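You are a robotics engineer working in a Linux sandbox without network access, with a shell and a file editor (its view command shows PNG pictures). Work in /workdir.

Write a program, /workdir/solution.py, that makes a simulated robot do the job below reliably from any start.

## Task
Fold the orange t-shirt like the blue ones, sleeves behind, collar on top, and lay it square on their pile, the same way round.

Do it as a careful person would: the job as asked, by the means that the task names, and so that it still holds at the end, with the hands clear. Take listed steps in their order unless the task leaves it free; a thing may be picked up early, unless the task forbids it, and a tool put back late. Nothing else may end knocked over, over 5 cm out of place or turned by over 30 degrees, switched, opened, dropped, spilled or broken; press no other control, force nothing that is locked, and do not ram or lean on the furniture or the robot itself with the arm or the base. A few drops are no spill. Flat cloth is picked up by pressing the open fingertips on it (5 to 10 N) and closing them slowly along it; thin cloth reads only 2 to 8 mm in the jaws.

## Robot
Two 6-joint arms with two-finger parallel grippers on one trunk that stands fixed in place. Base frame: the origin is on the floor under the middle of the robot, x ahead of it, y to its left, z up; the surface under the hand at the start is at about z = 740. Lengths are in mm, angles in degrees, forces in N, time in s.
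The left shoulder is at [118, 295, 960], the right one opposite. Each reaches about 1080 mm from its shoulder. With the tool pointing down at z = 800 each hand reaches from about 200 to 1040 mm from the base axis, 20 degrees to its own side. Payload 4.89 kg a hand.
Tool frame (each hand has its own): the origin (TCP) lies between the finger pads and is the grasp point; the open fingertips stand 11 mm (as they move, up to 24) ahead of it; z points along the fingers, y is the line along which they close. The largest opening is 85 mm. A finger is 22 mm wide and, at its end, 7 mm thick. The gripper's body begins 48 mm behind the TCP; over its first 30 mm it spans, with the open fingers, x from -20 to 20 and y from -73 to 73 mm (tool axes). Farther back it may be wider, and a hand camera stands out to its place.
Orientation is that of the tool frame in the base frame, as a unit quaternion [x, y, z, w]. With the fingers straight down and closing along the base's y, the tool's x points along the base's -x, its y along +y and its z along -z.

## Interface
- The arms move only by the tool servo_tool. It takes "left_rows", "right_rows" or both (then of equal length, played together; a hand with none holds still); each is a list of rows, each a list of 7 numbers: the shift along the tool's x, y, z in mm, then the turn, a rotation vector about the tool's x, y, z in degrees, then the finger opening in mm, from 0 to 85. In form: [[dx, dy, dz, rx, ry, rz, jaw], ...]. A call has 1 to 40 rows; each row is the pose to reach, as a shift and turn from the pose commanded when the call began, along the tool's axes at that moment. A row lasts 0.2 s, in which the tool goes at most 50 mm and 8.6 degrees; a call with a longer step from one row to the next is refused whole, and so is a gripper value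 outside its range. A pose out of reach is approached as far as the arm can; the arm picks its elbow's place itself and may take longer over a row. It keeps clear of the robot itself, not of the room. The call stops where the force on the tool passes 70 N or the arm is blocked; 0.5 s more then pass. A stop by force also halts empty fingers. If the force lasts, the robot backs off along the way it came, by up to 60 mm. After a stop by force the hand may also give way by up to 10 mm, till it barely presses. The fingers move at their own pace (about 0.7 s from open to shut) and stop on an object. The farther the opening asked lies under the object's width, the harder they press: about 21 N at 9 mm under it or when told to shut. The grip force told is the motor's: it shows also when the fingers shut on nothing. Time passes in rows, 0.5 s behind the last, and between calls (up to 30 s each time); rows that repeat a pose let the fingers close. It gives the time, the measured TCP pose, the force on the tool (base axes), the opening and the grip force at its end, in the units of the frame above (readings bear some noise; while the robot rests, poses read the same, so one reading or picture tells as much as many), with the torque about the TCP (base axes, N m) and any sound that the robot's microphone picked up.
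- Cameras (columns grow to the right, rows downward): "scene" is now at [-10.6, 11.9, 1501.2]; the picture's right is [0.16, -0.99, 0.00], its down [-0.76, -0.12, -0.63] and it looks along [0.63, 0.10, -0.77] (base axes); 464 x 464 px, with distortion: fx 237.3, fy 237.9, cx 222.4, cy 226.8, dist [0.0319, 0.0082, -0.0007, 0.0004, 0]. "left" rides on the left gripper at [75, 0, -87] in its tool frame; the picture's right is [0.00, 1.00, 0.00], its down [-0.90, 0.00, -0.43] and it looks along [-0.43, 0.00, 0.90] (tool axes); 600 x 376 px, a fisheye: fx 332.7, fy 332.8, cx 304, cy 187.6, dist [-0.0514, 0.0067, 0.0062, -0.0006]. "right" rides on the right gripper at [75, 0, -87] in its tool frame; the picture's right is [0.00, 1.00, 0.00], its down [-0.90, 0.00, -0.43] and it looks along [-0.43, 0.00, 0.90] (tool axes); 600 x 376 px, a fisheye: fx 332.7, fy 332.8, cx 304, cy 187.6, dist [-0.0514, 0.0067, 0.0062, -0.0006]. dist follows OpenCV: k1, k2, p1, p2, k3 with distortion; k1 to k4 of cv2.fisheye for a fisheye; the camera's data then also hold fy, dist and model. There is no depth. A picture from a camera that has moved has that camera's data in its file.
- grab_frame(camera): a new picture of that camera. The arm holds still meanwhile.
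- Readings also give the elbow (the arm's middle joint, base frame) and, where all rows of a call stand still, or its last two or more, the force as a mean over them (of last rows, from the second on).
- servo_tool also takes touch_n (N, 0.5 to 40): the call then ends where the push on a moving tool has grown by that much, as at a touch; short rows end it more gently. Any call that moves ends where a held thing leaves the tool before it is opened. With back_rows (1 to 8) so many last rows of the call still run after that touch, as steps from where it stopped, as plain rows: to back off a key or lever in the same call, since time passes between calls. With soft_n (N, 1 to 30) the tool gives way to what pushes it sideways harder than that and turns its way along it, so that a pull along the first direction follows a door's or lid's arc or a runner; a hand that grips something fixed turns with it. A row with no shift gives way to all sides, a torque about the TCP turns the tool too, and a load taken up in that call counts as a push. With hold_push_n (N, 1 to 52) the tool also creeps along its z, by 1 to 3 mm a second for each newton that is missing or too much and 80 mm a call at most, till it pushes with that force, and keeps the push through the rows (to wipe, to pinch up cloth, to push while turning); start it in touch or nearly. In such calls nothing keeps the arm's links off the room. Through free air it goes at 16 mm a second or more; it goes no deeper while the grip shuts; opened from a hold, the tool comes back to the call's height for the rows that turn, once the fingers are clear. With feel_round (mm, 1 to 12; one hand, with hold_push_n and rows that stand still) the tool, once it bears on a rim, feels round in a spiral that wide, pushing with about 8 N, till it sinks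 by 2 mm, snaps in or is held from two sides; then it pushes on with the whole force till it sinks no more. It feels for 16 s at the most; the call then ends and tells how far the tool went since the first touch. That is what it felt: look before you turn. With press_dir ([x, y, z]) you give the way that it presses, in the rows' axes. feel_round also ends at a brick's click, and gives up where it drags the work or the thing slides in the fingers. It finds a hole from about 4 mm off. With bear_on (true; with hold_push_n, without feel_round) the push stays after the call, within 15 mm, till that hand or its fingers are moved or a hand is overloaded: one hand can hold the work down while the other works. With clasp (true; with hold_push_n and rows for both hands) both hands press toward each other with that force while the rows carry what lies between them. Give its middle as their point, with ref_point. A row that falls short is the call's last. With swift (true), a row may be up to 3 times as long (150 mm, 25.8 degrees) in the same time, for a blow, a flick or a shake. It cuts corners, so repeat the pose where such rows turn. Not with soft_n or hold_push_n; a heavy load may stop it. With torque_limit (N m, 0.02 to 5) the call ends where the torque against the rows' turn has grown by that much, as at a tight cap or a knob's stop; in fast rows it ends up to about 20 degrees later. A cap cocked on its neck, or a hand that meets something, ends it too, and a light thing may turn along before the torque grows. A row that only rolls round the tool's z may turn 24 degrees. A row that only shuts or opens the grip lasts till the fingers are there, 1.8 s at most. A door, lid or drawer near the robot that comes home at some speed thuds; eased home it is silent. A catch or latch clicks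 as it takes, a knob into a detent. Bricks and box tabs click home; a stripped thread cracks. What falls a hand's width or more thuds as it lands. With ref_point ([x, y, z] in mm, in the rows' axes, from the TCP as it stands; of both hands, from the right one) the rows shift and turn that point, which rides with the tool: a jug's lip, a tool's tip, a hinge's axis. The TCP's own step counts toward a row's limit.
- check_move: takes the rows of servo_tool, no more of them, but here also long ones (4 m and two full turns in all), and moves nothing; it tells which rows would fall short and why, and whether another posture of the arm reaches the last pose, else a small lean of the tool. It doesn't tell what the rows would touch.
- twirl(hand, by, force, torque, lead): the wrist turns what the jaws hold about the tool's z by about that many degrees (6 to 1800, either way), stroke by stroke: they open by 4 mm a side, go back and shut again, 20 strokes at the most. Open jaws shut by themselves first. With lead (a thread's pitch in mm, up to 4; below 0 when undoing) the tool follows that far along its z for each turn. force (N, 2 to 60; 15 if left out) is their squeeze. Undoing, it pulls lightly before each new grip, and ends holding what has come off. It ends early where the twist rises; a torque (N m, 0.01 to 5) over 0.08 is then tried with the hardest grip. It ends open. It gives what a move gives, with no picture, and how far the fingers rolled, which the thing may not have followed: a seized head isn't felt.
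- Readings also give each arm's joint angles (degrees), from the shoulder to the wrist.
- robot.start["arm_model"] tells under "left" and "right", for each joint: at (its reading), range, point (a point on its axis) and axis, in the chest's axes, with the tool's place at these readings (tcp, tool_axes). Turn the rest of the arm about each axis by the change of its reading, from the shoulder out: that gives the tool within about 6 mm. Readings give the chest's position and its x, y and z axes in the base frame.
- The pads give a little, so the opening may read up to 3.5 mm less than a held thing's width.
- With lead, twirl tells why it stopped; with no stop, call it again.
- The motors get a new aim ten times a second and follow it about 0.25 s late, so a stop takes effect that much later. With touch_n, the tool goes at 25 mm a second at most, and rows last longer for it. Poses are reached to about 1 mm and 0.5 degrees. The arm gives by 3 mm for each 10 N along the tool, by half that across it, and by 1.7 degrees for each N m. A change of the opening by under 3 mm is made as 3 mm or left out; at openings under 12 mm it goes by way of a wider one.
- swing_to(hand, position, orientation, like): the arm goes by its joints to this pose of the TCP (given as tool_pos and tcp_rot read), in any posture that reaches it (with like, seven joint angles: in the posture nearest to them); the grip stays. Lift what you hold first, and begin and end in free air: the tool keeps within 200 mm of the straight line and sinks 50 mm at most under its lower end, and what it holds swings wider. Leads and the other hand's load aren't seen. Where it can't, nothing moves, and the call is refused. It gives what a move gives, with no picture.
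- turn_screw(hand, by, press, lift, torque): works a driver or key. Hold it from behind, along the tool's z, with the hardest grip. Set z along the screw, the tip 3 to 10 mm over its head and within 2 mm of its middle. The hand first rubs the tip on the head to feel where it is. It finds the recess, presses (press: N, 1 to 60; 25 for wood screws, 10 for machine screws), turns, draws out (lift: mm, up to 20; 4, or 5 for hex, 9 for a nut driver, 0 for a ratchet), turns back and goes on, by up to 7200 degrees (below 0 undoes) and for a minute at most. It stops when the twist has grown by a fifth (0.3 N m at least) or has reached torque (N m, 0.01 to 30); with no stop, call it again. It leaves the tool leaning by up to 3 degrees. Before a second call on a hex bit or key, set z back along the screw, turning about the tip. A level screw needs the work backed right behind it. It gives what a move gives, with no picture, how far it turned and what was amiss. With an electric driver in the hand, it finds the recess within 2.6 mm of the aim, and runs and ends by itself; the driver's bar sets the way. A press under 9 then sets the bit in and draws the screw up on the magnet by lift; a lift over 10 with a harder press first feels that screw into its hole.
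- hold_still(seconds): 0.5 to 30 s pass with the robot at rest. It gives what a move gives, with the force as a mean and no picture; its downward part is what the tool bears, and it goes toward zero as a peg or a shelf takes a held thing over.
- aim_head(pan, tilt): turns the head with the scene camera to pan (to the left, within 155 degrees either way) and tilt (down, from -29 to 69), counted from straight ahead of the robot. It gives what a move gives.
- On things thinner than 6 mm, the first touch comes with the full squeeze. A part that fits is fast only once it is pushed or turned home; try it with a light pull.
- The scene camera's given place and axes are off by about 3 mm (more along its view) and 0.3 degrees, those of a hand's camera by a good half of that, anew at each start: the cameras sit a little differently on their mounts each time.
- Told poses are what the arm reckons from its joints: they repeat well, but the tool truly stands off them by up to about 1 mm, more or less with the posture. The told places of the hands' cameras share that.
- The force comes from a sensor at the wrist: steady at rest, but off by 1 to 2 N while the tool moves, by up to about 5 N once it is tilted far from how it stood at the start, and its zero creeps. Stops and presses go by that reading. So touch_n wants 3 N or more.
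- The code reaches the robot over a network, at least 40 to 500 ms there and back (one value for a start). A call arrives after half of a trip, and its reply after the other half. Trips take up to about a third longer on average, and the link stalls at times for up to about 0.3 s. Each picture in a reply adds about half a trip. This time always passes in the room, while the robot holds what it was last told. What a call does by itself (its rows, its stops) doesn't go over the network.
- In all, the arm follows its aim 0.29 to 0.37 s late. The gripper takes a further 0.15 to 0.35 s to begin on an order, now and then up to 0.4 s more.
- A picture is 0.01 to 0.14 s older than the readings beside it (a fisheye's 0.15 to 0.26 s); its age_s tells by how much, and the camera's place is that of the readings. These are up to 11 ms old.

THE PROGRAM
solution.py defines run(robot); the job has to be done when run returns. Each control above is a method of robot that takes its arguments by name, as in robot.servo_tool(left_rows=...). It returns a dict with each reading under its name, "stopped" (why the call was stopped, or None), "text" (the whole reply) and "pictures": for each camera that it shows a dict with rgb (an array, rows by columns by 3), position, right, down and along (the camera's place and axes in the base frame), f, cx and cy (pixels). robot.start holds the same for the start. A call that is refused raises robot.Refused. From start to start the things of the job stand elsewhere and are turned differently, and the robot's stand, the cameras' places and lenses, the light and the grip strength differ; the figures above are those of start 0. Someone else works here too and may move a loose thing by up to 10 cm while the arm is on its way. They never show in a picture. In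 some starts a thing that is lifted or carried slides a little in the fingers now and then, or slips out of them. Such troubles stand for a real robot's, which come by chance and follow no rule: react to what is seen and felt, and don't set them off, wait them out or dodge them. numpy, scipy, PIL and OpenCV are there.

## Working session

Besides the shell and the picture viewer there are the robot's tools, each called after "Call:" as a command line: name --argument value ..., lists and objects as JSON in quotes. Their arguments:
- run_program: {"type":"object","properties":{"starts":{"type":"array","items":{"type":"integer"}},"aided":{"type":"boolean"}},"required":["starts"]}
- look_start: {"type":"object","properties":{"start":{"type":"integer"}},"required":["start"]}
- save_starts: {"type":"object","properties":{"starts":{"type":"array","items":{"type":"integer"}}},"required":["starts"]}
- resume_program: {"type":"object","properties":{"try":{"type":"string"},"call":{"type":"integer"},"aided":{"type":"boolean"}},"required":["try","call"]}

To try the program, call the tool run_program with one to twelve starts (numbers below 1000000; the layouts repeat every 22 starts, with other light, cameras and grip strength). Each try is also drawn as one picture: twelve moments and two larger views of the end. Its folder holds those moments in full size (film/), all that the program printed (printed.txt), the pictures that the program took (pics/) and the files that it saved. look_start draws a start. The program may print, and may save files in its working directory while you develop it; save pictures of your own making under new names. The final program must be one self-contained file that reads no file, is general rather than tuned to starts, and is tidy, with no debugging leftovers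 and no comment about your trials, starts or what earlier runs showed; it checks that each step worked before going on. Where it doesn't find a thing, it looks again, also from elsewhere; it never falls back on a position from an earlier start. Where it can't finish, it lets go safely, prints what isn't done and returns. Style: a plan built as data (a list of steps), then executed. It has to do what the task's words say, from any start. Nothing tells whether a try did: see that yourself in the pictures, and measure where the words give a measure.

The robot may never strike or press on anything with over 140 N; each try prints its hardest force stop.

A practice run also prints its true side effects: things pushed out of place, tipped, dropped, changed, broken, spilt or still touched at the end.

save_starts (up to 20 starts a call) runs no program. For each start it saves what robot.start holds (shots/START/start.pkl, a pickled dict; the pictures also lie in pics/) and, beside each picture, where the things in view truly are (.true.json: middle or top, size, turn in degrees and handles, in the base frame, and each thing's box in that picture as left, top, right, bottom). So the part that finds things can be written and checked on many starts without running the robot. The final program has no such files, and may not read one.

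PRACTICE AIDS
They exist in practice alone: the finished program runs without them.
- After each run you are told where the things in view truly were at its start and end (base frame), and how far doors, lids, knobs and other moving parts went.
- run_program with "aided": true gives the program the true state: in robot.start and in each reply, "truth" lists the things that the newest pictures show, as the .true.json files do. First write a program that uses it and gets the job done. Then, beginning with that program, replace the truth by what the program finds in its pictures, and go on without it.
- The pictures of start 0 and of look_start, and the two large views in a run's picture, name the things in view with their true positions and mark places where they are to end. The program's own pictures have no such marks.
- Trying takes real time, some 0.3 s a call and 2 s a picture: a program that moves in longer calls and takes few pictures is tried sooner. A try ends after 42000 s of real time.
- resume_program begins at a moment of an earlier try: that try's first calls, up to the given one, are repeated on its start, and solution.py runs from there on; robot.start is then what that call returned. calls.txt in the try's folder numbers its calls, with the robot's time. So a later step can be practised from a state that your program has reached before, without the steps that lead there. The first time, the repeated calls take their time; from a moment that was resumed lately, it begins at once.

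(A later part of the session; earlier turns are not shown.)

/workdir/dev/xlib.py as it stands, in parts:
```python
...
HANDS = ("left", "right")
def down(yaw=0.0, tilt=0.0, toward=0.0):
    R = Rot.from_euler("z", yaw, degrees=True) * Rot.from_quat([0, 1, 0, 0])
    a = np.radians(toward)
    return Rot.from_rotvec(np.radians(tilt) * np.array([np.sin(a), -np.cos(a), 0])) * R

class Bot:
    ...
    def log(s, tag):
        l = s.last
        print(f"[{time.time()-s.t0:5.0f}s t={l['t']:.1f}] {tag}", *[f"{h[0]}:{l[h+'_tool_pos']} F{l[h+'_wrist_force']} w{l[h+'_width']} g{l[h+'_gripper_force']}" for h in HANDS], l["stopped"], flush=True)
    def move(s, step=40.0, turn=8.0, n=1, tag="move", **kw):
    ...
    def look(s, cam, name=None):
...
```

View /workdir/pics/a.png

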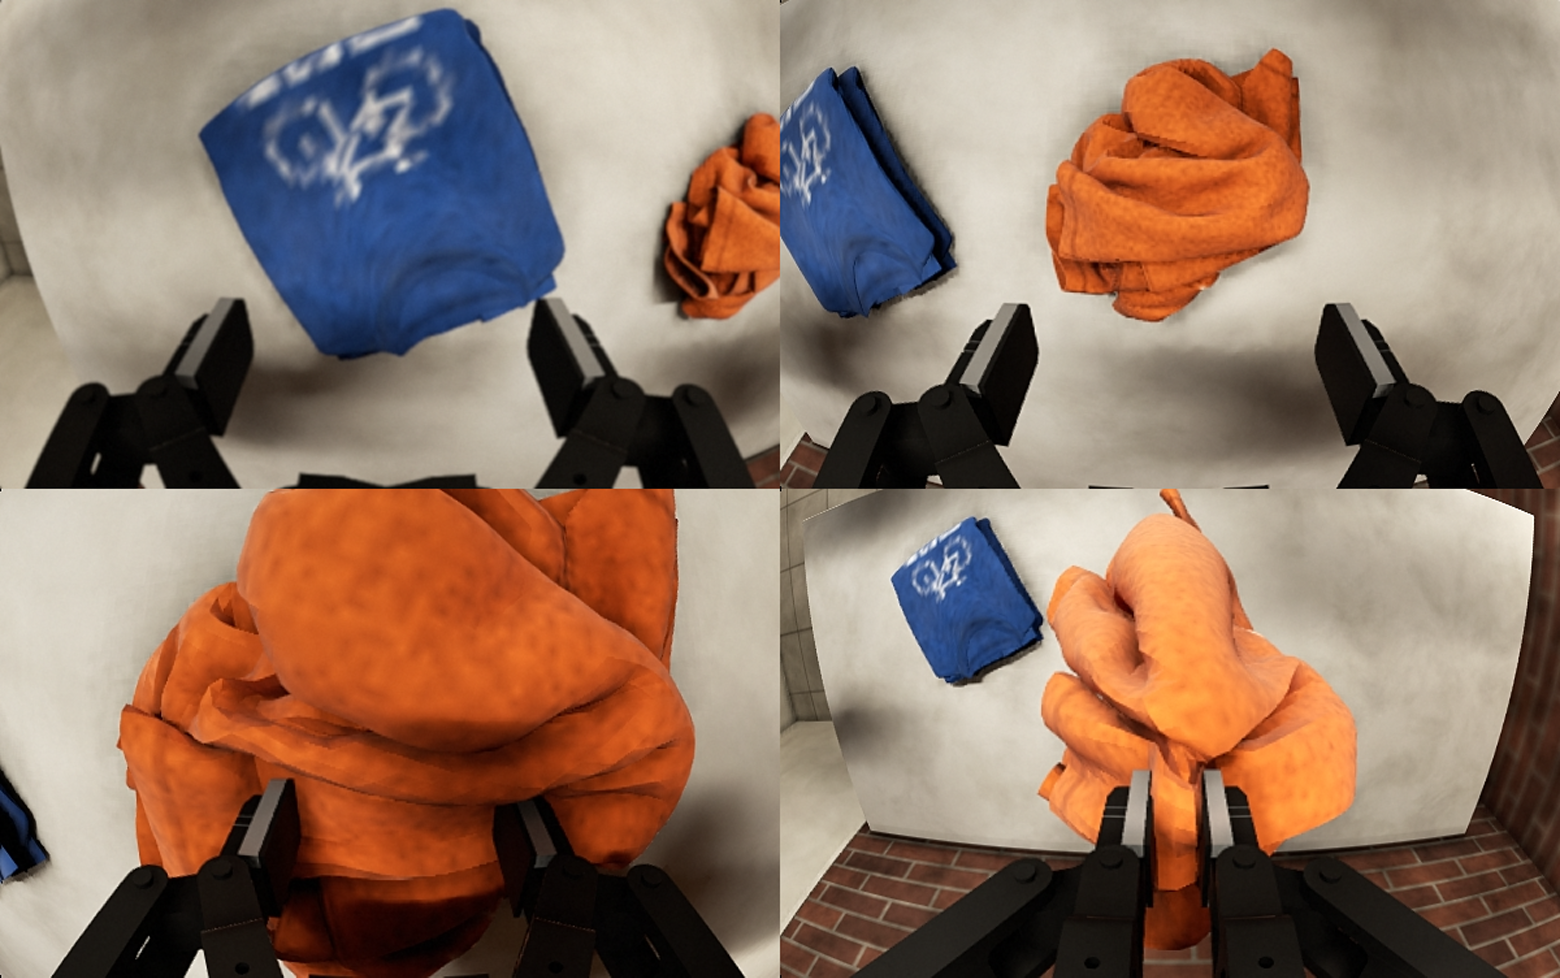

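```bash
cd /workdir/dev
cat > e2.py <<'EOF'
def run(robot):
    b = Bot(robot)
    L = []
    def rec(tag):
        l = b.last
        L.append((tag, {k: v for k, v in l.items() if k != "pictures"}))
    b.log = rec
    def show(tag):
        l = b.last
        print(tag, f"t={l['t']}", *[f"{l[h+'_tool_pos']} F{l[h+'_wrist_force']} w{l[h+'_width']}" for h in HANDS], (l["stopped"] or "")[:60])
    P = {"left": [600, 500], "right": [750, -480]}
    for jaw, tilt in ((85, 0), (60, 0), (45, 0), (30, 0), (15, 0), (0, 0), (40, 20), (40, 40)):
        b.move(**{h: (P[h] + [785], down(0, tilt, 0), jaw) for h in HANDS}, n=4)
        b.move(**{h: (P[h] + [770], down(0, tilt, 0), jaw) for h in HANDS}, n=2)
        b.move(**{h: (None, None, jaw) for h in HANDS}, n=12, hold_push_n=7)
        show(f"jaw {jaw} tilt {tilt}")
    b.move(**{h: (P[h] + [800], down(0), 40) for h in HANDS})
    show("up")
    def rows(r, **kw):
        b.last = robot.servo_tool(left_rows=r, right_rows=r, **kw)
    rows([[0, 0, 30, 0, 0, 0, 40]]); show("770")
    for k in range(7):
        rows([[0, 0, 2, 0, 0, 0, 40]]); show(f"{768-2*k}")
    rows([[0, 0, -3, 0, 0, 0, 40]]); show("759")
    rows([[0, 0, -0.3 * k, 0, 0, 0, 40 - 8 * k] for k in range(1, 6)]); show("close 5 rows moving")
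    rows([[0, 0, -40, 0, 0, 0, 40]]); show("up 1 row")
    rows([[0, 0, 0, 0, 0, 0, 0]]); show("close 1 row")
    rows([[0, 0, -k * 100, 0, 0, 0, 0] for k in range(1, 5)], swift=True); show("swift 4 rows")
    b.jaw = {h: 0 for h in HANDS}
    b.move(left=([600, 200, 950], down(90), 30), right=([600, -200, 950], down(-90), 30)); show("side")
    for d in (100, 80, 65, 50):
        b.move(left=([600, d, 950],), right=([600, -d, 950],)); show(f"cams in, gap {2*d}")
    b.move(left=([600, 200, 950],), right=([600, -200, 950],))
    b.move(left=(None, down(0)), right=(None, down(0)))
    for d in (80, 65, 50, 40):
        b.move(left=([600, d, 950],), right=([600, -d, 950],)); show(f"gap {2*d}")
    print(b.last["text"][:400])
    b.move(left=([600, 200, 950],), right=([600, -200, 950],))
    b.move(left=([780, 100, 950], down(-90)), right=([420, 100, 950], down(90))); show("tandem")
    for d in (150, 120, 100, 80, 65):
        b.move(left=([600 + d, 100, 950],), right=([600 - d, 100, 950],)); show(f"tandem gap {2*d}")
    b.look("scene")
    b.move(left=([700, 400, 950], down(0)), right=([500, -300, 950], down(0)))
    b.move(left=([1000, 420, 790], down(0)), right=([1000, -420, 790], down(0))); show("far")
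    print(b.last["text"][:500])
    b.move(left=([400, 200, 1300], down(0), 85), right=([400, -200, 1300], down(0), 85)); show("high")
    b.look("left"); b.look("right")
    pickle.dump(L, open("log.pkl", "wb"))
    import os, sys
    print(os.getcwd(), os.cpu_count(), sys.version)
    t = time.time(); a = np.random.rand(1000, 1000); a @ a; print("matmul", time.time() - t)
EOF
cat xlib.py e2.py > ../solution.py
```

```text
(no output)
```

Call:
run_program --starts '[0]' --aided true

```text
start 0: the program ran to its end; ended at 127 s after 62 calls; force stops 1, the hardest at 76 N; side effects: none; picture: runs/005_start0/film.png
truly, at the start (base frame, mm): orange t-shirt middle [573.0, 126.0, 770.0], its own corners (two of the hem, then the upper outer ends) [[492.0, 127.0, 742.0], [569.0, 96.0, 745.0], [582.0, 40.0, 741.0], [497.0, 199.0, 741.0]], the middle of its top edge [675.0, 127.0, 749.0], 18% lying open; folded blue t-shirt middle [569.0, -215.0, 771.0], turned -65.0 degrees; folded blue t-shirt middle [577.0, -207.0, 750.0], turned -68.0 degrees
truly, at the end (base frame, mm): orange t-shirt middle [573.0, 126.0, 770.0], its own corners (two of the hem, then the upper outer ends) [[492.0, 127.0, 742.0], [569.0, 96.0, 745.0], [582.0, 40.0, 741.0], [497.0, 199.0, 741.0]], the middle of its top edge [675.0, 127.0, 749.0], 18% lying open
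]
left_wrist_force: [-1.5, 58.2, -2.5]
left_moment: [-4.34, -0.16, -0.49]
left_width: 27.5
left_gripper_force: 0.0
left_joint angles: [19.5, 22.9, 0.0, 92.0, 117.4, 84.2, 19.3]
left_elbow: [214.1, 358.0, 1351.2]
left hand out of reach, approached as far as the arm can: row 1 (row 1: the arm would meet the other 
tandem t=110.1 [780.0, 100.0, 949.6] F[-0.8, -0.4, 0.0] w30.4 [419.6, 100.7, 949.9] F[0.0, -0.6, -0.1] w30.8 
tandem gap 300 t=111.1 [750.3, 99.9, 950.0] F[0.4, 0.5, -1.1] w30.4 [450.4, 99.9, 949.8] F[-0.1, -0.3, -0.5] w30.8 
tandem gap 240 t=112.0 [719.2, 100.4, 949.9] F[0.9, -0.2, -0.3] w30.4 [480.0, 99.7, 950.8] F[-0.4, 0.0, -0.3] w30.8 
tandem gap 200 t=113.0 [700.1, 99.9, 949.9] F[0.4, -0.4, 0.1] w30.4 [499.6, 99.8, 949.5] F[-0.8, -0.3, -0.3] w30.8 
tandem gap 160 t=113.8 [700.2, 99.8, 950.0] F[0.0, 0.1, -0.6] w30.4 [499.9, 99.8, 949.6] F[-0.6, -0.4, -0.4] w30.8 stopped in row 1 (left hand): the arm was blocked (arm near 
tandem gap 130 t=114.5 [700.2, 99.8, 950.0] F[0.2, 0.0, -0.7] w30.4 [499.9, 99.8, 949.7] F[-0.5, -0.3, -0.3] w30.8 stopped in row 1 (left hand): the arm was blocked (arm near 
   truth {'top_z': 828.0, 'own_corners': [[492.0, 127.0, 742.0], [569.0, 96.0, 745.0], [582.0, 40.0, 741.0], [497.0, 199.0, 741.0]], 'lies_open': 0.18, 'neck': [675.0, 127.0, 749.0]}
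far t=121.8 [983.5, 418.6, 797.5] F[0.5, -0.4, -0.7] w30.4 [983.1, -418.0, 793.7] F[-0.1, 0.1, -0.5] w30.8 
t: 121.8
left_tool_pos: [983.5, 418.6, 797.5]
left_tcp_rot: [0.002, 1.0, 0.0, 0.002]
left_wrist_force: [0.5, -0.4, -0.7]
left_moment: [0.06, 0.06, 0.02]
left_width: 30.4
left_gripper_force: 0.2
left_joint angles: [-8.3, 83.9, 0.0, 1.0, 85.1, 90.0, -8.5]
left_elbow: [479.0, 474.1, 1005.0]
left hand out of reach, approached as far as the arm can: row 14 (row 14: joint 3 at its end (1 is at the shoulder); short by 18.0 mm and 0.0 degrees)
right_tool_pos: [983.1, -418.0, 793.7]
right_tcp_rot: [0.002
high t=126.9 [401.5, 197.9, 1300.4] F[-0.1, -0.6, -0.6] w85.1 [399.6, -199.6, 1299.7] F[0.2, -0.2, -0.6] w85.1 
   truth {'top_z': 828.0, 'own_corners': [[492.0, 127.0, 742.0], [569.0, 96.0, 745.0], [582.0, 40.0, 741.0], [497.0, 199.0, 741.0]], 'lies_open': 0.18, 'neck': [675.0, 127.0, 749.0]}
   truth {'top_z': 828.0, 'own_corners': [[492.0, 127.0, 742.0], [569.0, 96.0, 745.0], [582.0, 40.0, 741.0], [497.0, 199.0, 741.0]], 'lies_open': 0.18, 'neck': [675.0, 127.0, 749.0]}
/workdir/runs/005_start0 2 3.13.15 (main, Aug  5 2026, 12:25:43) [GCC 15.3.0]
matmul 0.03384828567504883
```

```bash
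cd /workdir; head -31 runs/005_start0/printed.txt | cut -c1-200; python3 -c "
import pickle
L=pickle.load(open('runs/005_start0/log.pkl','rb'))
for t,l in L:
    if l['stopped']: print(l['stopped'], [x for x in l['text'].split('\n') if 'reach' in x])
print(L[-1][1].keys())
import cv2,numpy as np,glob
f=sorted(glob.glob('runs/005_start0/pics/*.png'))[-3:]
a=[cv2.imread(x) for x in f]
a=[cv2.resize(x,(int(x.shape[1]*376/x.shape[0]),376)) for x in a]
cv2.imwrite('pics/a.png',np.hstack(a))"
```

```text
jaw 85 tilt 0 t=7.7 [599.8, 500.7, 750.8] F[0.0, -0.8, 5.5] w85.1 [749.7, -479.9, 751.2] F[-2.3, -0.5, 7.3] w85.7 
jaw 60 tilt 0 t=14.2 [599.7, 499.6, 758.4] F[-2.3, -0.5, 7.4] w61.2 [750.0, -480.2, 758.9] F[-1.6, -0.2, 6.3] w61.2 
jaw 45 tilt 0 t=20.1 [599.6, 499.7, 761.7] F[-1.0, -0.9, 5.0] w45.2 [750.0, -480.0, 762.1] F[-1.9, -0.1, 7.2] w45.5 
jaw 30 tilt 0 t=26.6 [599.1, 500.2, 763.4] F[-0.7, -1.5, 7.7] w30.1 [750.2, -480.2, 764.0] F[-1.7, 0.6, 6.8] w29.5 
jaw 15 tilt 0 t=32.5 [599.9, 499.9, 764.3] F[-0.9, -0.8, 7.8] w15.1 [750.0, -479.8, 764.8] F[-1.9, -0.1, 6.7] w14.4 
jaw 0 tilt 0 t=39.0 [600.0, 499.9, 763.9] F[-1.0, -0.6, 7.8] w0.0 [750.1, -479.8, 764.4] F[-2.4, 0.4, 6.8] w0.0 
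jaw 40 tilt 20 t=44.9 [602.3, 501.0, 764.7] F[-0.8, 0.9, 5.2] w40.3 [751.7, -480.3, 765.7] F[-4.1, -0.2, 7.4] w40.3 
jaw 40 tilt 40 t=50.9 [605.8, 500.7, 764.1] F[-2.7, 0.7, 5.2] w40.3 [754.9, -480.2, 765.4] F[-3.1, 0.5, 7.1] w40.0 
up t=52.7 [601.4, 499.4, 798.1] F[0.5, -0.3, -0.5] w40.3 [751.6, -479.9, 798.0] F[-0.4, -0.4, -0.7] w40.0 
770 t=53.7 [600.7, 499.3, 767.8] F[-0.7, 0.0, 0.6] w40.3 [750.8, -480.1, 767.6] F[-0.2, -0.5, -0.2] w40.0 
768 t=54.6 [600.7, 499.1, 765.8] F[-0.6, -0.3, -0.1] w40.3 [750.9, -480.0, 765.1] F[-0.3, -0.2, -0.3] w40.0 
766 t=55.6 [600.7, 499.1, 763.9] F[-0.7, 0.0, 0.2] w40.3 [750.8, -479.9, 763.2] F[-0.4, 0.0, -0.4] w40.0 
764 t=56.6 [600.5, 498.9, 762.6] F[-0.2, -1.0, 1.7] w40.3 [750.9, -480.0, 762.9] F[-1.3, -0.4, 3.7] w40.0 
762 t=57.5 [600.5, 499.1, 762.5] F[-1.4, -1.6, 7.9] w40.9 [750.9, -480.0, 762.9] F[-1.7, -0.1, 6.2] w40.0 
760 t=58.5 [600.5, 499.2, 762.5] F[-1.7, -1.0, 10.0] w40.9 [750.9, -480.1, 762.8] F[-2.8, 0.4, 10.0] w40.3 
758 t=59.5 [600.5, 499.4, 762.4] F[-2.7, -1.4, 14.5] w41.6 [750.8, -480.2, 762.7] F[-3.8, 0.7, 14.1] w40.9 
756 t=60.5 [600.7, 499.7, 762.0] F[-3.8, -1.7, 19.4] w41.9 [750.9, -480.4, 762.5] F[-4.5, 0.6, 18.2] w41.6 
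759 t=61.4 [600.7, 499.6, 762.2] F[-2.5, -2.1, 12.7] w41.6 [751.0, -480.4, 762.6] F[-3.7, 0.9, 12.5] w40.9 
close 5 rows moving t=83.2 [600.5, 499.6, 764.0] F[-2.0, -1.7, 13.5] w0.0 [751.4, -479.9, 764.3] F[-0.7, 1.1, 13.2] w0.0 
up 1 row t=84.8 [600.6, 499.2, 797.9] F[-0.3, -0.5, -0.5] w40.0 [750.5, -479.8, 798.0] F[-0.2, -0.1, 0.0] w40.0 
close 1 row t=86.3 [600.7, 499.3, 797.8] F[-0.3, -0.4, -0.6] w0.0 [750.6, -479.8, 798.0] F[-0.1, -0.5, 0.2] w0.0 
swift 4 rows t=88.0 [601.7, 499.9, 1197.4] F[0.0, 0.2, -0.8] w0.0 [749.8, -479.7, 1197.4] F[-0.8, 0.1, -0.7] w0.0 
side t=91.8 [599.1, 199.2, 951.7] F[0.1, 0.0, 0.5] w30.4 [600.2, -199.6, 950.7] F[-0.3, -0.2, 0.0] w30.8 
cams in, gap 200 t=93.1 [600.1, 100.1, 948.9] F[0.4, 0.0, -0.5] w30.4 [600.1, -99.9, 950.5] F[-0.2, -0.6, -0.5] w30.8 
cams in, gap 160 t=94.1 [601.3, 87.0, 950.5] F[-0.2, 26.6, -1.8] w30.4 [602.2, -87.7, 951.2] F[-0.5, -27.1, 1.4] w30.8 
cams in, gap 130 t=95.2 [604.0, 80.0, 950.2] F[1.0, 0.5, -0.1] w30.4 [605.1, -81.4, 950.9] F[0.7, -0.9, -0.5] w30.8 stopped in row 1 (right hand): the force on the tool passed 
cams in, gap 100 t=96.2 [601.7, 62.2, 951.3] F[-0.4, 43.2, -2.2] w30.4 [602.6, -63.2, 952.6] F[1.1, -44.6, 1.9] w30.8 
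gap 160 t=102.5 [599.9, 79.7, 950.0] F[0.1, 0.1, 0.1] w30.4 [599.7, -80.1, 949.3] F[0.2, -0.4, -0.3] w30.8 
gap 130 t=103.5 [600.1, 65.3, 950.0] F[-0.1, 2.0, -0.2] w30.4 [600.6, -65.9, 950.6] F[0.2, -2.4, -0.2] w30.8 
gap 100 t=104.5 [602.1, 60.6, 949.3] F[0.4, 41.2, -1.7] w28.4 [602.4, -60.0, 950.1] F[-0.3, -41.4, 0.9] w28.8 
gap 80 t=105.4 [601.9, 59.3, 949.8] F[-1.5, 58.2, -2.5] w27.5 [602.0, -54.6, 950.3] F[1.2, -58.7, 1.7] w28.8 
stopped in row 1 (right hand): the force on the tool passed its limit at 76 N (the readings are from after the stop) (hand on the other arm); the commanded pose is now the measured one []
stopped in row 1 (left hand): the arm was blocked (arm near the other arm); the commanded pose is now the measured one ['left hand out of reach, approached as far as the arm can: row 1 (row 1: the arm would meet the other arm; short by 11.0 mm and 0.0 degrees)', 'right hand out of reach, approached as far as the arm can: row 1 (row 1: the arm would meet the other arm; short by 11.0 mm and 0.0 degrees)']
stopped in row 1 (left hand): the arm was blocked (arm near the other arm); the commanded pose is now the measured one ['left hand out of reach, approached as far as the arm can: row 1 (row 1: the arm would meet the other arm; short by 25.0 mm and 0.0 degrees)', 'right hand out of reach, approached as far as the arm can: row 1 (row 1: the arm would meet the other arm; short by 25.0 mm and 0.0 degrees)']
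dict_keys(['stopped', 'text', 't', 'left_tool_pos', 'left_tcp_rot', 'left_wrist_force', 'left_moment', 'left_width', 'left_gripper_force', 'left_joint angles', 'left_elbow', 'right_tool_pos', 'right_tcp_rot', 'right_wrist_force', 'right_moment', 'right_width', 'right_gripper_force', 'right_joint angles', 'right_elbow', "left joints allow a turn about the tool's z of", "right joints allow a turn about the tool's z of", 'chest position', 'chest axes', 'head pan, tilt', 'stops so far', 'truth'])
```

View /workdir/pics/a.png

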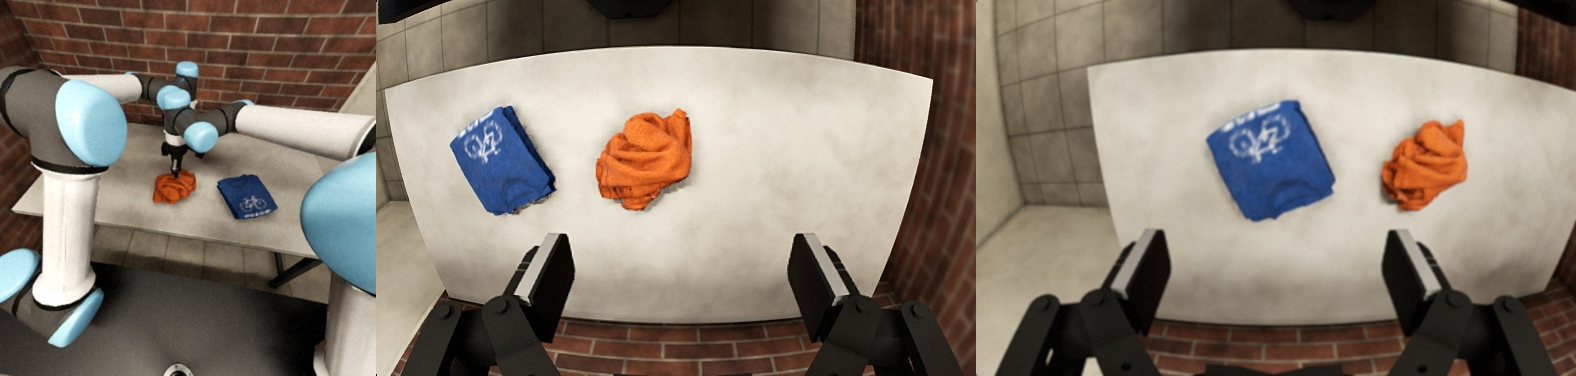

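```bash
cd /workdir/dev
cat > a_base.py <<'EOF'
import numpy as np
import cv2
from scipy import ndimage, optimize
from scipy.spatial import cKDTree
from scipy.spatial.transform import Rotation

HANDS = ("left", "right")
OTHER = {"left": "right", "right": "left"}


class Setback(Exception):
    """A step did not work; the plan may be taken up again from an earlier step."""


def unit(v):
    v = np.asarray(v, float)
    return v / (np.linalg.norm(v) + 1e-9)


def heading(v):
    return float(np.degrees(np.arctan2(v[1], v[0])))


def direction(degrees):
    return np.array([np.cos(np.radians(degrees)), np.sin(np.radians(degrees))])


def left_of(v):
    return np.array([-v[1], v[0]])


def wrap(degrees, period=360.0):
    return (degrees + period / 2) % period - period / 2


# ---------------------------------------------------------------- arms
# A pose is [x, y, z, yaw, lean x, lean y, jaw]. Its place is that of the shut
# fingertips; the lean (degrees) is the way that the fingers point off the vertical.

TIP = 24.0
UPPER_ARM, FOREARM, WRIST_SIDE, WRIST_LINK, HAND_LENGTH = 425.0, 392.0, 134.0, 100.0, 242.0
FINGERS_DOWN = Rotation.from_quat([0, 1, 0, 0])


def pose(xy, z, yaw=0.0, lean=(0.0, 0.0), jaw=0.0):
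    return np.array([xy[0], xy[1], z, yaw, lean[0], lean[1], jaw], float)


def changed(p, xy=None, z=None, yaw=None, lean=None, jaw=None):
    p = np.array(p, float)
    for where, value in ((slice(0, 2), xy), (2, z), (3, yaw), (slice(4, 6), lean), (6, jaw)):
        if value is not None:
            p[where] = value
    return p


def turn_of(p):
    p = np.asarray(p, float)
    zero = np.zeros_like(p[..., 3])
    lean = Rotation.from_rotvec(np.stack([p[..., 5], -p[..., 4], zero], -1), degrees=True)
    return lean * Rotation.from_rotvec(np.stack([zero, zero, p[..., 3]], -1), degrees=True) * FINGERS_DOWN


def tip_drop(p):
    """How far the lowest edge of the fingertips lies under the pose's place."""
    axes = turn_of(p).as_matrix()
    ahead = np.interp(p[6], [0, 15, 30, 45, 60, 85], [24.2, 24.5, 23.7, 22.0, 18.6, 11.0]) - TIP
    return -ahead * axes[2, 2] + 11 * abs(axes[2, 0]) + (p[6] / 2 + 7) * abs(axes[2, 1])


class Arm:
    """The geometry of one arm, for planning."""

    def __init__(self, start, hand):
        self.side = 1.0 if hand == "left" else -1.0
        self.base = np.array(start["arm_model"][hand]["point"][0]) + start["chest position"]

    def solve(self, poses):
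        """Spare reach (mm; under 0 is out of reach) and balls that cover the links."""
        poses = np.atleast_2d(poses)
        axes = turn_of(poses).as_matrix()
        tx, ty, tz = axes[:, :, 0], axes[:, :, 1], axes[:, :, 2]
        tcp = poses[:, :3] - TIP * tz
        wrist = tcp - HAND_LENGTH * tz
        d = wrist - self.base
        radius = np.maximum(np.hypot(d[:, 0], d[:, 1]), WRIST_SIDE + 1)
        pan = np.arctan2(d[:, 1], d[:, 0]) + self.side * np.arcsin(WRIST_SIDE / radius)
        out = np.stack([np.cos(pan), np.sin(pan), 0 * pan], -1)
        across = np.stack([-np.sin(pan), np.cos(pan), 0 * pan], -1)
        link = np.cross(tz, across)
        bend = np.linalg.norm(link, axis=1)
        link /= bend[:, None] + 1e-9
        knuckle = wrist - WRIST_LINK * link
        u, v = ((knuckle - self.base) * out).sum(1), knuckle[:, 2] - self.base[2]
        span = np.hypot(u, v)
        roll = np.degrees(np.arctan2((np.cross(link, tx) * tz).sum(1), -(link * tx).sum(1)))
        rough = poses[:, 3] - np.degrees(pan)
        roll = rough + wrap(roll - rough)
        spare = np.min([UPPER_ARM + FOREARM - 8 - span, span - 150, u - 60, (168 - abs(roll)) * 5, (bend - 0.4) * 500], 0)
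        rise = np.arctan2(v, u) + np.arccos(np.clip((span**2 + UPPER_ARM**2 - FOREARM**2) / (2 * span * UPPER_ARM), -1, 1))
        elbow = self.base + UPPER_ARM * (out * np.cos(rise)[:, None] + np.outer(np.sin(rise), [0, 0, 1]))
        inward = -self.side * across
        chains = [(self.base + 138 * inward, elbow + 138 * inward, 6, 66),
                  (elbow, knuckle - 127 * inward, 8, 52),
                  (knuckle - 140 * inward, knuckle, 4, 48),
                  (knuckle - 20 * link, wrist, 4, 48),
                  (wrist - 20 * tz, tcp - 105 * tz, 5, 45),
                  (tcp - 87 * tz + 40 * tx, tcp - 87 * tz + 68 * tx, 2, 26),
                  (tcp - 62 * tz - 46 * ty, tcp - 62 * tz + 46 * ty, 4, 24),
                  (tcp - ty * poses[:, 6:] / 2, tcp + ty * poses[:, 6:] / 2, 2, 20)]
        centres = np.stack([a + (b - a) * s for a, b, n, _ in chains for s in np.linspace(0, 1, n)], 1)
        return spare, centres, np.array([r for _, _, n, r in chains for _ in range(n)], float)

    def spare(self, poses):
        return self.solve(poses)[0]

    def outward(self, xy):
        return unit(np.asarray(xy[:2]) - self.base[:2])

    def leaning(self, p, most=85.0):
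        """The pose, leant outward as little as will bring it within reach."""
        tries = np.tile(p, (int(most / 2.5) + 1, 1))
        tries[:, 4:6] += np.outer(np.linspace(0, most, len(tries)), self.outward(p))
        spare = self.spare(tries)
        return tries[np.argmax(np.minimum(spare, 15))]


class Hands:
    """Moves the hands through poses given in the base frame."""

    def __init__(self, robot):
        self.robot, self.reading = robot, robot.start
        self.arm = {h: Arm(robot.start, h) for h in HANDS}
        self.at, self.aim = {}, {}
        for h in HANDS:
            self.take_reading(h, 0.0, 0.0 if self.reading[h + "_gripper_force"] > 3 else min(self.width(h), 85.0))

    def measured(self, hand):
        return np.array(self.reading[hand + "_tool_pos"], float), Rotation.from_quat(self.reading[hand + "_tcp_rot"])

    def width(self, hand):
        return self.reading[hand + "_width"]

    def force(self, hand):
        return np.array(self.reading[hand + "_wrist_force"], float)

    def take_reading(self, hand, near_yaw, jaw):
        tcp, turn = self.aim[hand] = self.measured(hand)
        z = turn.apply([0, 0, 1])
        p = pose(tcp + TIP * z, tcp[2] + TIP * z[2], 0, unit(z[:2]) * np.degrees(np.arccos(min(-z[2], 1))), jaw)
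        yaw = -(turn_of(p).inv() * turn).as_rotvec(degrees=True)[2]
        self.at[hand] = changed(p, yaw=near_yaw + wrap(yaw - near_yaw))

    def rows_through(self, paths, pace):
        """The paths cut into rows of at most `pace` mm, the hands keeping step."""
        rows = {h: [self.at[h]] for h in paths}
        count = max(len(path) for path in paths.values())
        for i, step in enumerate(np.broadcast_to(pace, count)):
            legs = {h: (rows[h][-1], path[min(i, len(path) - 1)]) for h, path in paths.items()}
            turn_step = 22.0 if np.max(pace) > 45 else 7.5
            n = max(max(np.linalg.norm((b - a)[:3]) / step, np.linalg.norm((b - a)[3:6]) / turn_step) for a, b in legs.values())
            n = max(1, int(np.ceil(n - 1e-6)))
            while any(np.degrees((t[:-1].inv() * t[1:]).magnitude().max()) > 1.1 * turn_step
                      for t in (turn_of(np.linspace(a, b, n + 1)) for a, b in legs.values())):
                n += 1
            for h, (a, b) in legs.items():
                rows[h] += list(np.linspace(a, b, n + 1)[1:])
        return {h: np.array(r[1:]) for h, r in rows.items()}

    def follow(self, paths, pace=45.0, **options):
        """Plays the paths; returns why the robot stopped short, or None."""
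        rows = self.rows_through(paths, pace)
        if np.max(pace) > 45:
            options["swift"] = True
        for first in range(0, len(next(iter(rows.values()))), 40):
            part = {h: r[first:first + 40] for h, r in rows.items()}
            call = {}
            for h, r in part.items():
                turns = turn_of(r)
                tcps = r[:, :3] - TIP * turns.apply([0, 0, 1])
                back = self.aim[h][1].inv()
                call[h + "_rows"] = np.column_stack([back.apply(tcps - self.aim[h][0]), (back * turns).as_rotvec(degrees=True),
                                                     np.clip(r[:, 6], 0, 85)]).round(3).tolist()
            self.reading = self.robot.servo_tool(**call, **options)
            for h, r in part.items():
                self.settle(h, r)
            if self.reading["stopped"]:
                return self.reading["stopped"]
        return None

    def settle(self, hand, rows):
        """Keeps track of the commanded pose, from which the next rows count."""
        tcp, turn = self.measured(hand)
        wanted_turn = turn_of(rows[-1])
        wanted = rows[-1, :3] - TIP * wanted_turn.apply([0, 0, 1])
        if self.reading["stopped"] or np.linalg.norm(tcp - wanted) > 15:
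            nearest = rows[np.argmin(np.linalg.norm(rows[:, :3] - tcp - TIP * turn.apply([0, 0, 1]), axis=1)
                                     + np.degrees((turn_of(rows).inv() * turn).magnitude()))]
            self.take_reading(hand, nearest[3], nearest[6])
            return
        trust = 0.6 if np.linalg.norm(self.force(hand)) < 2.5 else 0.0
        slip = Rotation.from_rotvec(trust * (wanted_turn.inv() * turn).as_rotvec())
        self.at[hand], self.aim[hand] = rows[-1].copy(), (wanted + trust * (tcp - wanted), wanted_turn * slip)

    def picture(self, camera):
        return self.robot.grab_frame(camera=camera)["pictures"][camera]


EOF
cat > b_see.py <<'EOF'
# ---------------------------------------------------------------- seeing
# Pictures are redrawn as maps: views from straight above onto a level plane.

CELL = 2.0
MAP_ORIGIN = np.array([1500.0, 1100.0])
MAP_SHAPE = (750, 1100)


def to_place(cells):
    """Base-frame x, y of map cells given as (column, row)."""
    return MAP_ORIGIN - CELL * np.asarray(cells, float)[..., ::-1]


def to_cell(places):
    return ((MAP_ORIGIN - np.asarray(places, float)[..., :2]) / CELL)[..., ::-1]


MAP_PLACES = to_place(np.stack(np.meshgrid(np.arange(MAP_SHAPE[1]), np.arange(MAP_SHAPE[0])), -1)).astype(np.float32)


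def value_at(image, places):
    cells = to_cell(places)
    return ndimage.map_coordinates(image.astype(np.float32, copy=False), np.stack([np.atleast_1d(cells[..., 1]), np.atleast_1d(cells[..., 0])]), order=1, mode="nearest")


def project(picture, points):
    """Pixels of base-frame points; points behind the camera fall outside the picture."""
    d = np.asarray(points) - np.asarray(picture["position"], np.float32)
    x, y, z = (d @ np.asarray(picture[axis], np.float32) for axis in ("right", "down", "along"))
    k = [float(c) for c in picture.get("dist", [])] + [0.0] * 5
    if picture.get("model") == "fisheye":
        r = np.hypot(x, y) + 1e-6
        t = np.arctan2(r, z)
        t2 = t * t
        scale = t * (1 + t2 * (k[0] + t2 * (k[1] + t2 * (k[2] + t2 * k[3])))) / r
        u, v = x * scale, y * scale
    else:
        a, b = np.clip(x / np.maximum(z, 1), -3, 3), np.clip(y / np.maximum(z, 1), -3, 3)
        r2 = a * a + b * b
        scale = 1 + r2 * (k[0] + r2 * (k[1] + r2 * k[4]))
        u = a * scale + 2 * k[2] * a * b + k[3] * (r2 + 2 * a * a)
        v = b * scale + k[2] * (r2 + 2 * b * b) + 2 * k[3] * a * b
    pixels = np.stack([picture["cx"] + picture["f"] * u, picture["cy"] + picture.get("fy", picture["f"]) * v], -1)
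    return np.where((z > 1)[..., None], pixels, -100).astype(np.float32)


def blobs(mask, least):
    """The connected parts of a mask of at least that many square mm, the largest first."""
    _, labels, stats, _ = cv2.connectedComponentsWithStats(mask.astype(np.uint8))
    order = 1 + np.argsort(-stats[1:, cv2.CC_STAT_AREA])
    return [labels == i for i in order if stats[i, cv2.CC_STAT_AREA] * CELL**2 >= least]


def disc(radius):
    n = int(round(radius / CELL))
    return cv2.getStructuringElement(cv2.MORPH_ELLIPSE, (2 * n + 1, 2 * n + 1))


def outline(mask):
    contours, _ = cv2.findContours(mask.astype(np.uint8), cv2.RETR_EXTERNAL, cv2.CHAIN_APPROX_NONE)
    return to_place(max(contours, key=cv2.contourArea)[:, 0])


class View:
    """One picture as a map at the height z."""

    def __init__(self, picture, z):
        self.picture, self.z = picture, z
        pixels = project(picture, np.dstack([MAP_PLACES, np.full(MAP_SHAPE, z, np.float32)]))
        rgb = np.ascontiguousarray(picture["rgb"]).astype(np.float32)
        plain = (np.ptp(rgb, axis=2) < 0.4 * rgb.max(2)) & (rgb.max(2) > 90) & (rgb.max(2) < 250)
        if plain.sum() > 500:
            cast = np.median(rgb[plain] / rgb[plain].mean(1, keepdims=True), 0)
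            rgb /= cast
        self.rgb = cv2.remap(rgb, pixels, None, cv2.INTER_LINEAR)
        self.seen = cv2.remap(np.ones(rgb.shape[:2], np.uint8), pixels, None, cv2.INTER_NEAREST) > 0
        r, g, b = cv2.split(cv2.GaussianBlur(self.rgb, (0, 0), 0.7))
        self.orange = (r - b > 0.33 * (r + b) + 8) & (r > 1.25 * g)
        self.blue = (b - r > 0.2 * (r + b) + 6) & (b > 1.2 * g)


EOF
cat > dbg.py <<'EOF'
import time as _time, pickle as _pickle
_T0 = _time.time(); _N = [0]; _CALLS = [0]; TRUTH = {}
class Spy:
    """Development wrapper: logs calls and keeps the pictures."""
    def __init__(s, robot):
        s._r = robot; s.start = dict(robot.start); s.Refused = robot.Refused
        s.start.setdefault("arm_model", {"left": {"point": [[60, 420, 0]]}, "right": {"point": [[60, -420, 0]]}})
        s._truth(robot.start, False)
    def _truth(s, r, show=True):
        for t in (r.get("truth") or [])[::-1]:
            TRUTH["shirt" if "orange" in t["name"] else "pile"] = t
            if show and "orange" in t["name"]:
                print("     truth", np.array(t.get("own_corners", [])).astype(int).tolist(), t.get("neck"), t.get("lies_open"), t.get("top_z"), file=open("log.txt", "a"))
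    def __getattr__(s, name):
        f = getattr(s._r, name)
        def g(**kw):
            r = f(**kw); _CALLS[0] += 1
            if name == "grab_frame":
                _pickle.dump((r["pictures"][kw["camera"]], r.get("truth")), open(f"f{_CALLS[0]:03d}.pkl", "wb"))
                print(f"#{_CALLS[0]} pic {kw['camera']}", file=open("log.txt", "a")); s._truth(r)
            elif "left_tool_pos" in r:
                n = max([len(v) for k, v in kw.items() if k.endswith("_rows") and k != "back_rows"] + [0])
                print(f"#{_CALLS[0]} {_time.time()-_T0:.0f}s t={r['t']:.1f} n={n}", *[f"{h[0]}{np.round(r[h+'_tool_pos']).astype(int).tolist()} F{r[h+'_wrist_force']} w{r[h+'_width']}".replace(", ", ",") for h in HANDS if h + "_rows" in kw], (r["stopped"] or "")[:110], *[x[:140] for x in r["text"].split("\n") if "reach" in x or "sound" in x], file=open("log.txt", "a"))
            return r
        return g
def note(*a):
    print("  ", *a, file=open("log.txt", "a"))
def snap(view, name, pts=(), lines=(), mask=None):
    im = np.clip(view.rgb, 0, 255).astype(np.uint8).copy()
    m = view.orange if mask is None else mask
    for l in lines: cv2.polylines(im, [np.round(to_cell(np.array(l))).astype(np.int32)], False, (0, 200, 0), 1)
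    for p in pts: cv2.circle(im, tuple(int(round(c)) for c in to_cell(p)), 3, (0, 0, 255), -1)
    if m.any():
        ys, xs = np.nonzero(m); c = ((xs.min() + xs.max()) / 2, (ys.min() + ys.max()) / 2)
        im = cv2.getRectSubPix(im, (420, 420), (round(c[0]) + 0.5, round(c[1]) + 0.5))
    cv2.putText(im, f"{_CALLS[0]} {name}", (4, 14), 0, 0.5, (0, 0, 160), 1)
    _N[0] += 1
    cv2.imwrite(f"s{_N[0]:03d}_{name}.png", im[:, :, ::-1])

EOF
cat > e3.py <<'EOF'
def run(robot):
    robot = Spy(robot); H = Hands(robot); Z = 740.0
    heap, pile = np.array(TRUTH["shirt"]["centre"]), np.array(TRUTH["pile"]["centre"])
    c = np.array([heap[0] + 40, pile[1] + 540])
    zone = (abs(MAP_PLACES[..., 0] - c[0] - 50) < 360) & (MAP_PLACES[..., 1] < c[1] + 420)
    park = {"left": pose((330, 450), 1200, 0, jaw=85), "right": pose((330, -420), 1200, 0, jaw=85)}
    def see(h, name):
        v = View(H.picture(h), Z + 6); m = ndimage.binary_fill_holes(blobs(v.orange & zone, 500)[0]); return v, m
    def tip_at(m, p):
        near = MAP_PLACES[m]; near = near[np.linalg.norm(near - p, axis=1) < 45]
        inward = unit(near.mean(0) - p); return p + 17 * inward, inward
    def pinch(spots):
        paths = {}
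        for h, (p, inward) in spots.items():
            ref = heading(H.arm[h].outward(p)); yaw = ref + wrap(heading(inward) - ref, 180)
            paths[h] = [pose(p, Z + 110, yaw, jaw=45), pose(p, Z + 20, yaw, jaw=45), pose(p, Z - 2, yaw, jaw=45)]
        H.follow(paths, [110, 60, 12])
        H.follow({h: [changed(H.at[h], z=Z - 2 + np.clip((H.force(h)[2] - 6) / 2.1, -3, 8)), changed(H.at[h], z=Z - 2 + np.clip((H.force(h)[2] - 6) / 2.1, -3, 8), jaw=0)] for h in spots})
    H.follow({"left": [pose(heap[:2] - [130, 0], 1150, jaw=85)], "right": [park["right"]]}, 110)
    v, m = see("left", "heap")
    o = outline(m); fill = cv2.filter2D(m.astype("f4"), -1, disc(40) / disc(40).sum())
    p, inward = tip_at(m, o[np.argmin(value_at(fill, o))]); snap(v, "heap", [p], [[p, p + 40 * inward]], m)
    pinch({"left": (p, inward)})
    A = H.arm["left"]; a = H.at["left"]
    H.follow({"left": [changed(a, z=Z + 100), A.leaning(pose(c + [0, -230], Z + 400, a[3])), A.leaning(pose(c + [0, -300], Z + 720, -30))]}, [35, 70, 70])
    H.picture("scene")
    H.follow({"left": [A.leaning(pose(c + [0, -300], Z + 640, -30)), A.leaning(pose(c + [0, 30], Z + 330, -30)), pose(c + [0, 330], Z + 100, -30)]}, 60)
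    H.follow({"right": [H.arm["right"].leaning(pose(c + [-130, -200], 1180, jaw=85))]}, 120)
    v, m = see("right", "laid")
    o = outline(m); p, inward = tip_at(m, o[np.argmin(o[:, 1])]); snap(v, "laid", [p], [[p, p + 40 * inward]], m)
    H.picture("scene")
    pinch({"right": (p, inward)})
    H.follow({"left": [H.at["left"], A.leaning(pose(c + [0, 200], Z + 480, -90))], "right": [changed(H.at["right"], z=Z + 60, xy=p + [0, 30]), H.arm["right"].leaning(pose(c + [0, -280], Z + 480, 90))]}, [30, 70])
    H.picture("scene")
    for k in range(5):
        H.follow({"left": [changed(H.at["left"], xy=H.at["left"][:2] + [0, 30])], "right": [H.at["right"]]})
        if H.force("right")[1] - H.force("left")[1] > 4: break
    H.picture("scene")
EOF
cat a_base.py b_see.py dbg.py e3.py > ../solution.py
cat > sheet.py <<'EOF'
import sys,glob,cv2,numpy as np
# usage: sheet.py cols size files...
cols,size=int(sys.argv[1]),int(sys.argv[2]); ims=[]
for f in sys.argv[3:]:
    im=cv2.imread(f)
    if im is None: continue
    s=size/max(im.shape[:2]); im=cv2.resize(im,None,fx=s,fy=s,interpolation=cv2.INTER_AREA if s<1 else cv2.INTER_CUBIC)
    t=np.zeros((size,size,3),np.uint8); t[:im.shape[0],:im.shape[1]]=im[:size,:size]
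    cv2.putText(t,f.replace('runs/','').replace('start','s').replace('pics/','').replace('.png','')[-32:],(3,size-5),0,0.42,(0,255,255),1); ims.append(t)
while len(ims)%cols: ims.append(np.zeros((size,size,3),np.uint8))
cv2.imwrite('/workdir/pics/a.png',np.vstack([np.hstack(ims[i:i+cols]) for i in range(0,len(ims),cols)]))
EOF
cat > fake.py <<'EOF'
"""Kinematic stand-in for the robot: catches crashes and refused rows before a real try."""
import pickle, json, numpy as np
from scipy.spatial.transform import Rotation as R
class Fake:
    class Refused(Exception): pass
    def __init__(s, n):
        s.start = pickle.load(open(f'/workdir/shots/{n}/start.pkl', 'rb'))
        s.start['truth'] = json.load(open(f'/workdir/shots/{n}/pics/000_scene.true.json'))['things']
        s.r = dict(s.start)
    def servo_tool(s, swift=False, **kw):
        s.r = r = dict(s.r)
        for h in ('left', 'right'):
            if h + '_rows' in kw:
                a = np.array([[0] * 7] + kw[h + '_rows']); k = 3 if swift else 1
                t = R.from_rotvec(a[:, 3:6], degrees=True)
                assert len(a) <= 41 and np.linalg.norm(np.diff(a[:, :3], axis=0), axis=1).max() <= 50 * k and np.degrees((t[:-1].inv() * t[1:]).magnitude().max()) <= 8.6 * k
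                q = R.from_quat(r[h + '_tcp_rot'])
                r[h + '_tool_pos'] = list(r[h + '_tool_pos'] + q.apply(a[-1, :3])); r[h + '_tcp_rot'] = list((q * t[-1]).as_quat()); r[h + '_width'] = max(a[-1, 6], 3)
        r['t'] += 0.2 * len(a) + 0.5
        return r
    def grab_frame(s, camera):
        return dict(s.r, pictures={camera: s.start['pictures']['scene']})
    def aim_head(s, **kw): return s.r
    def hold_still(s, **kw): return s.r
EOF
mkdir -p /tmp/w && cd /tmp/w && rm -f * && PYTHONPATH=/workdir:/workdir/dev python3 -c "
import solution, fake
solution.run(fake.Fake(0))" && grep -v truth log.txt
```

```text
Traceback (most recent call last):
  File "<string>", line 2, in <module>
    import solution, fake
  File "/workdir/solution.py", line 2, in <module>
    import cv2
ModuleNotFoundError: No module named 'cv2'
```

```bash
cd /tmp/w && cat > /workdir/dev/dry.sh <<'EOF'
mkdir -p /tmp/w && cd /tmp/w && rm -f /tmp/w/* && PYTHONPATH=$PYTHONPATH:/workdir:/workdir/dev python3 -B -c "
import solution, fake
solution.run(fake.Fake(${1:-0}))" && grep -v truth log.txt
EOF
bash /workdir/dev/dry.sh
```

```text
#1 0s t=1.7 n=5 l[443,126,1174] F[0.0,0.0,0.0] w85.0 r[330,-420,1224] F[0.0,0.0,0.0] w85.0 
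#2 pic left
#3 0s t=3.8 n=7 l[489,206,762] F[0.0,0.0,0.0] w45.0 
#4 0s t=4.9 n=2 l[489,206,759] F[0.0,0.0,0.0] w3 
#5 0s t=8.2 n=13 l[602,33,1480] F[0.0,0.0,0.0] w3 
#6 pic scene
#7 0s t=12.3 n=17 l[613,655,864] F[0.0,0.0,0.0] w3 
#8 0s t=14.0 n=5 r[483,125,1204] F[0.0,0.0,0.0] w85.0 
#9 pic right
#10 pic scene
#11 0s t=16.3 n=8 r[590,48,762] F[0.0,0.0,0.0] w45.0 
#12 0s t=17.4 n=2 r[590,48,759] F[0.0,0.0,0.0] w3 
#13 0s t=20.1 n=10 l[613,525,1244] F[0.0,0.0,0.0] w3 r[612,44,1244] F[0.0,0.0,0.0] w3 
#14 pic scene
#15 0s t=21.0 n=1 l[613,555,1244] F[0.0,0.0,0.0] w3 r[612,44,1244] F[0.0,0.0,0.0] w3 
#16 0s t=21.9 n=1 l[613,585,1244] F[0.0,0.0,0.0] w3 r[612,44,1244] F[0.0,0.0,0.0] w3 
#17 0s t=22.8 n=1 l[613,615,1244] F[0.0,0.0,0.0] w3 r[612,44,1244] F[0.0,0.0,0.0] w3 
#18 0s t=23.7 n=1 l[613,645,1244] F[0.0,0.0,0.0] w3 r[612,44,1244] F[0.0,0.0,0.0] w3 
#19 0s t=24.6 n=1 l[613,675,1244] F[0.0,0.0,0.0] w3 r[612,44,1244] F[0.0,0.0,0.0] w3 
#20 pic scene
```

Call:
run_program --starts '[0,7,15,16]' --aided true

```text
start 0: the program ran to its end; ended at 29 s after 16 calls; force stops 0; side effects: club tee is still touched; picture: runs/006_start0/film.png
truly, at the start (base frame, mm): orange t-shirt middle [573.0, 126.0, 770.0], its own corners (two of the hem, then the upper outer ends) [[492.0, 127.0, 742.0], [569.0, 96.0, 745.0], [582.0, 40.0, 741.0], [497.0, 199.0, 741.0]], the middle of its top edge [675.0, 127.0, 749.0], 18% lying open; folded blue t-shirt middle [569.0, -215.0, 771.0], turned -65.0 degrees; folded blue t-shirt middle [577.0, -207.0, 750.0], turned -68.0 degrees
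truly, at the end (base frame, mm): orange t-shirt middle [620.0, 338.0, 1131.0], its own corners (two of the hem, then the upper outer ends) [[598.0, 303.0, 1049.0], [614.0, 31.0, 1220.0], [630.0, 213.0, 922.0], [614.0, 538.0, 1218.0]], the middle of its top edge [629.0, 471.0, 993.0], 13% lying open

start 7: the program ran to its end; ended at 32 s after 16 calls; force stops 0; side effects: club tee is still touched; picture: runs/006_start7/film.png
truly, at the start (base frame, mm): orange t-shirt middle [529.0, 73.0, 770.0], its own corners (two of the hem, then the upper outer ends) [[449.0, 63.0, 742.0], [529.0, 42.0, 745.0], [549.0, -11.0, 741.0], [445.0, 136.0, 741.0]], the middle of its top edge [630.0, 87.0, 749.0], 18% lying open; folded blue t-shirt middle [483.0, -269.0, 771.0], turned -96.0 degrees; folded blue t-shirt middle [492.0, -272.0, 750.0], turned -99.0 degrees
truly, at the end (base frame, mm): orange t-shirt middle [573.0, 241.0, 1189.0], its own corners (two of the hem, then the upper outer ends) [[550.0, 249.0, 1048.0], [563.0, -6.0, 1201.0], [571.0, 14.0, 1210.0], [572.0, 479.0, 1219.0]], the middle of its top edge [574.0, 263.0, 1092.0], 14% lying open

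start 15: the program ran to its end; ended at 35 s after 16 calls; force stops 0; side effects: club tee is still touched; picture: runs/006_start15/film.png
truly, at the start (base frame, mm): orange t-shirt middle [556.0, -95.0, 770.0], its own corners (two of the hem, then the upper outer ends) [[476.0, -83.0, 742.0], [548.0, -125.0, 745.0], [553.0, -181.0, 741.0], [490.0, -13.0, 741.0]], the middle of its top edge [657.0, -108.0, 749.0], 18% lying open; folded blue t-shirt middle [654.0, -383.0, 771.0], turned -68.0 degrees; folded blue t-shirt middle [662.0, -373.0, 750.0], turned -71.0 degrees
truly, at the end (base frame, mm): orange t-shirt middle [600.0, 175.0, 1129.0], its own corners (two of the hem, then the upper outer ends) [[567.0, 142.0, 1057.0], [595.0, -130.0, 1229.0], [626.0, 53.0, 916.0], [597.0, 373.0, 1217.0]], the middle of its top edge [608.0, 313.0, 994.0], 13% lying open

start 16: the program ran to its end; ended at 32 s after 16 calls; force stops 0; side effects: club tee is still touched; picture: runs/006_start16/film.png
truly, at the start (base frame, mm): orange t-shirt middle [614.0, 14.0, 770.0], its own corners (two of the hem, then the upper outer ends) [[535.0, 27.0, 742.0], [606.0, -16.0, 745.0], [611.0, -72.0, 741.0], [551.0, 97.0, 741.0]], the middle of its top edge [715.0, -1.0, 749.0], 18% lying open; folded blue t-shirt middle [615.0, -305.0, 771.0], turned -77.0 degrees; folded blue t-shirt middle [625.0, -292.0, 750.0], turned -79.0 degrees
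truly, at the end (base frame, mm): orange t-shirt middle [660.0, 249.0, 1131.0], its own corners (two of the hem, then the upper outer ends) [[636.0, 218.0, 1047.0], [659.0, -61.0, 1221.0], [669.0, 122.0, 925.0], [657.0, 444.0, 1214.0]], the middle of its top edge [659.0, 385.0, 995.0], 13% lying open
```

```bash
cd /workdir; ls runs
```

```text
003_start1
004_start0
005_start0
006_start0
006_start15
006_start16
006_start7
```

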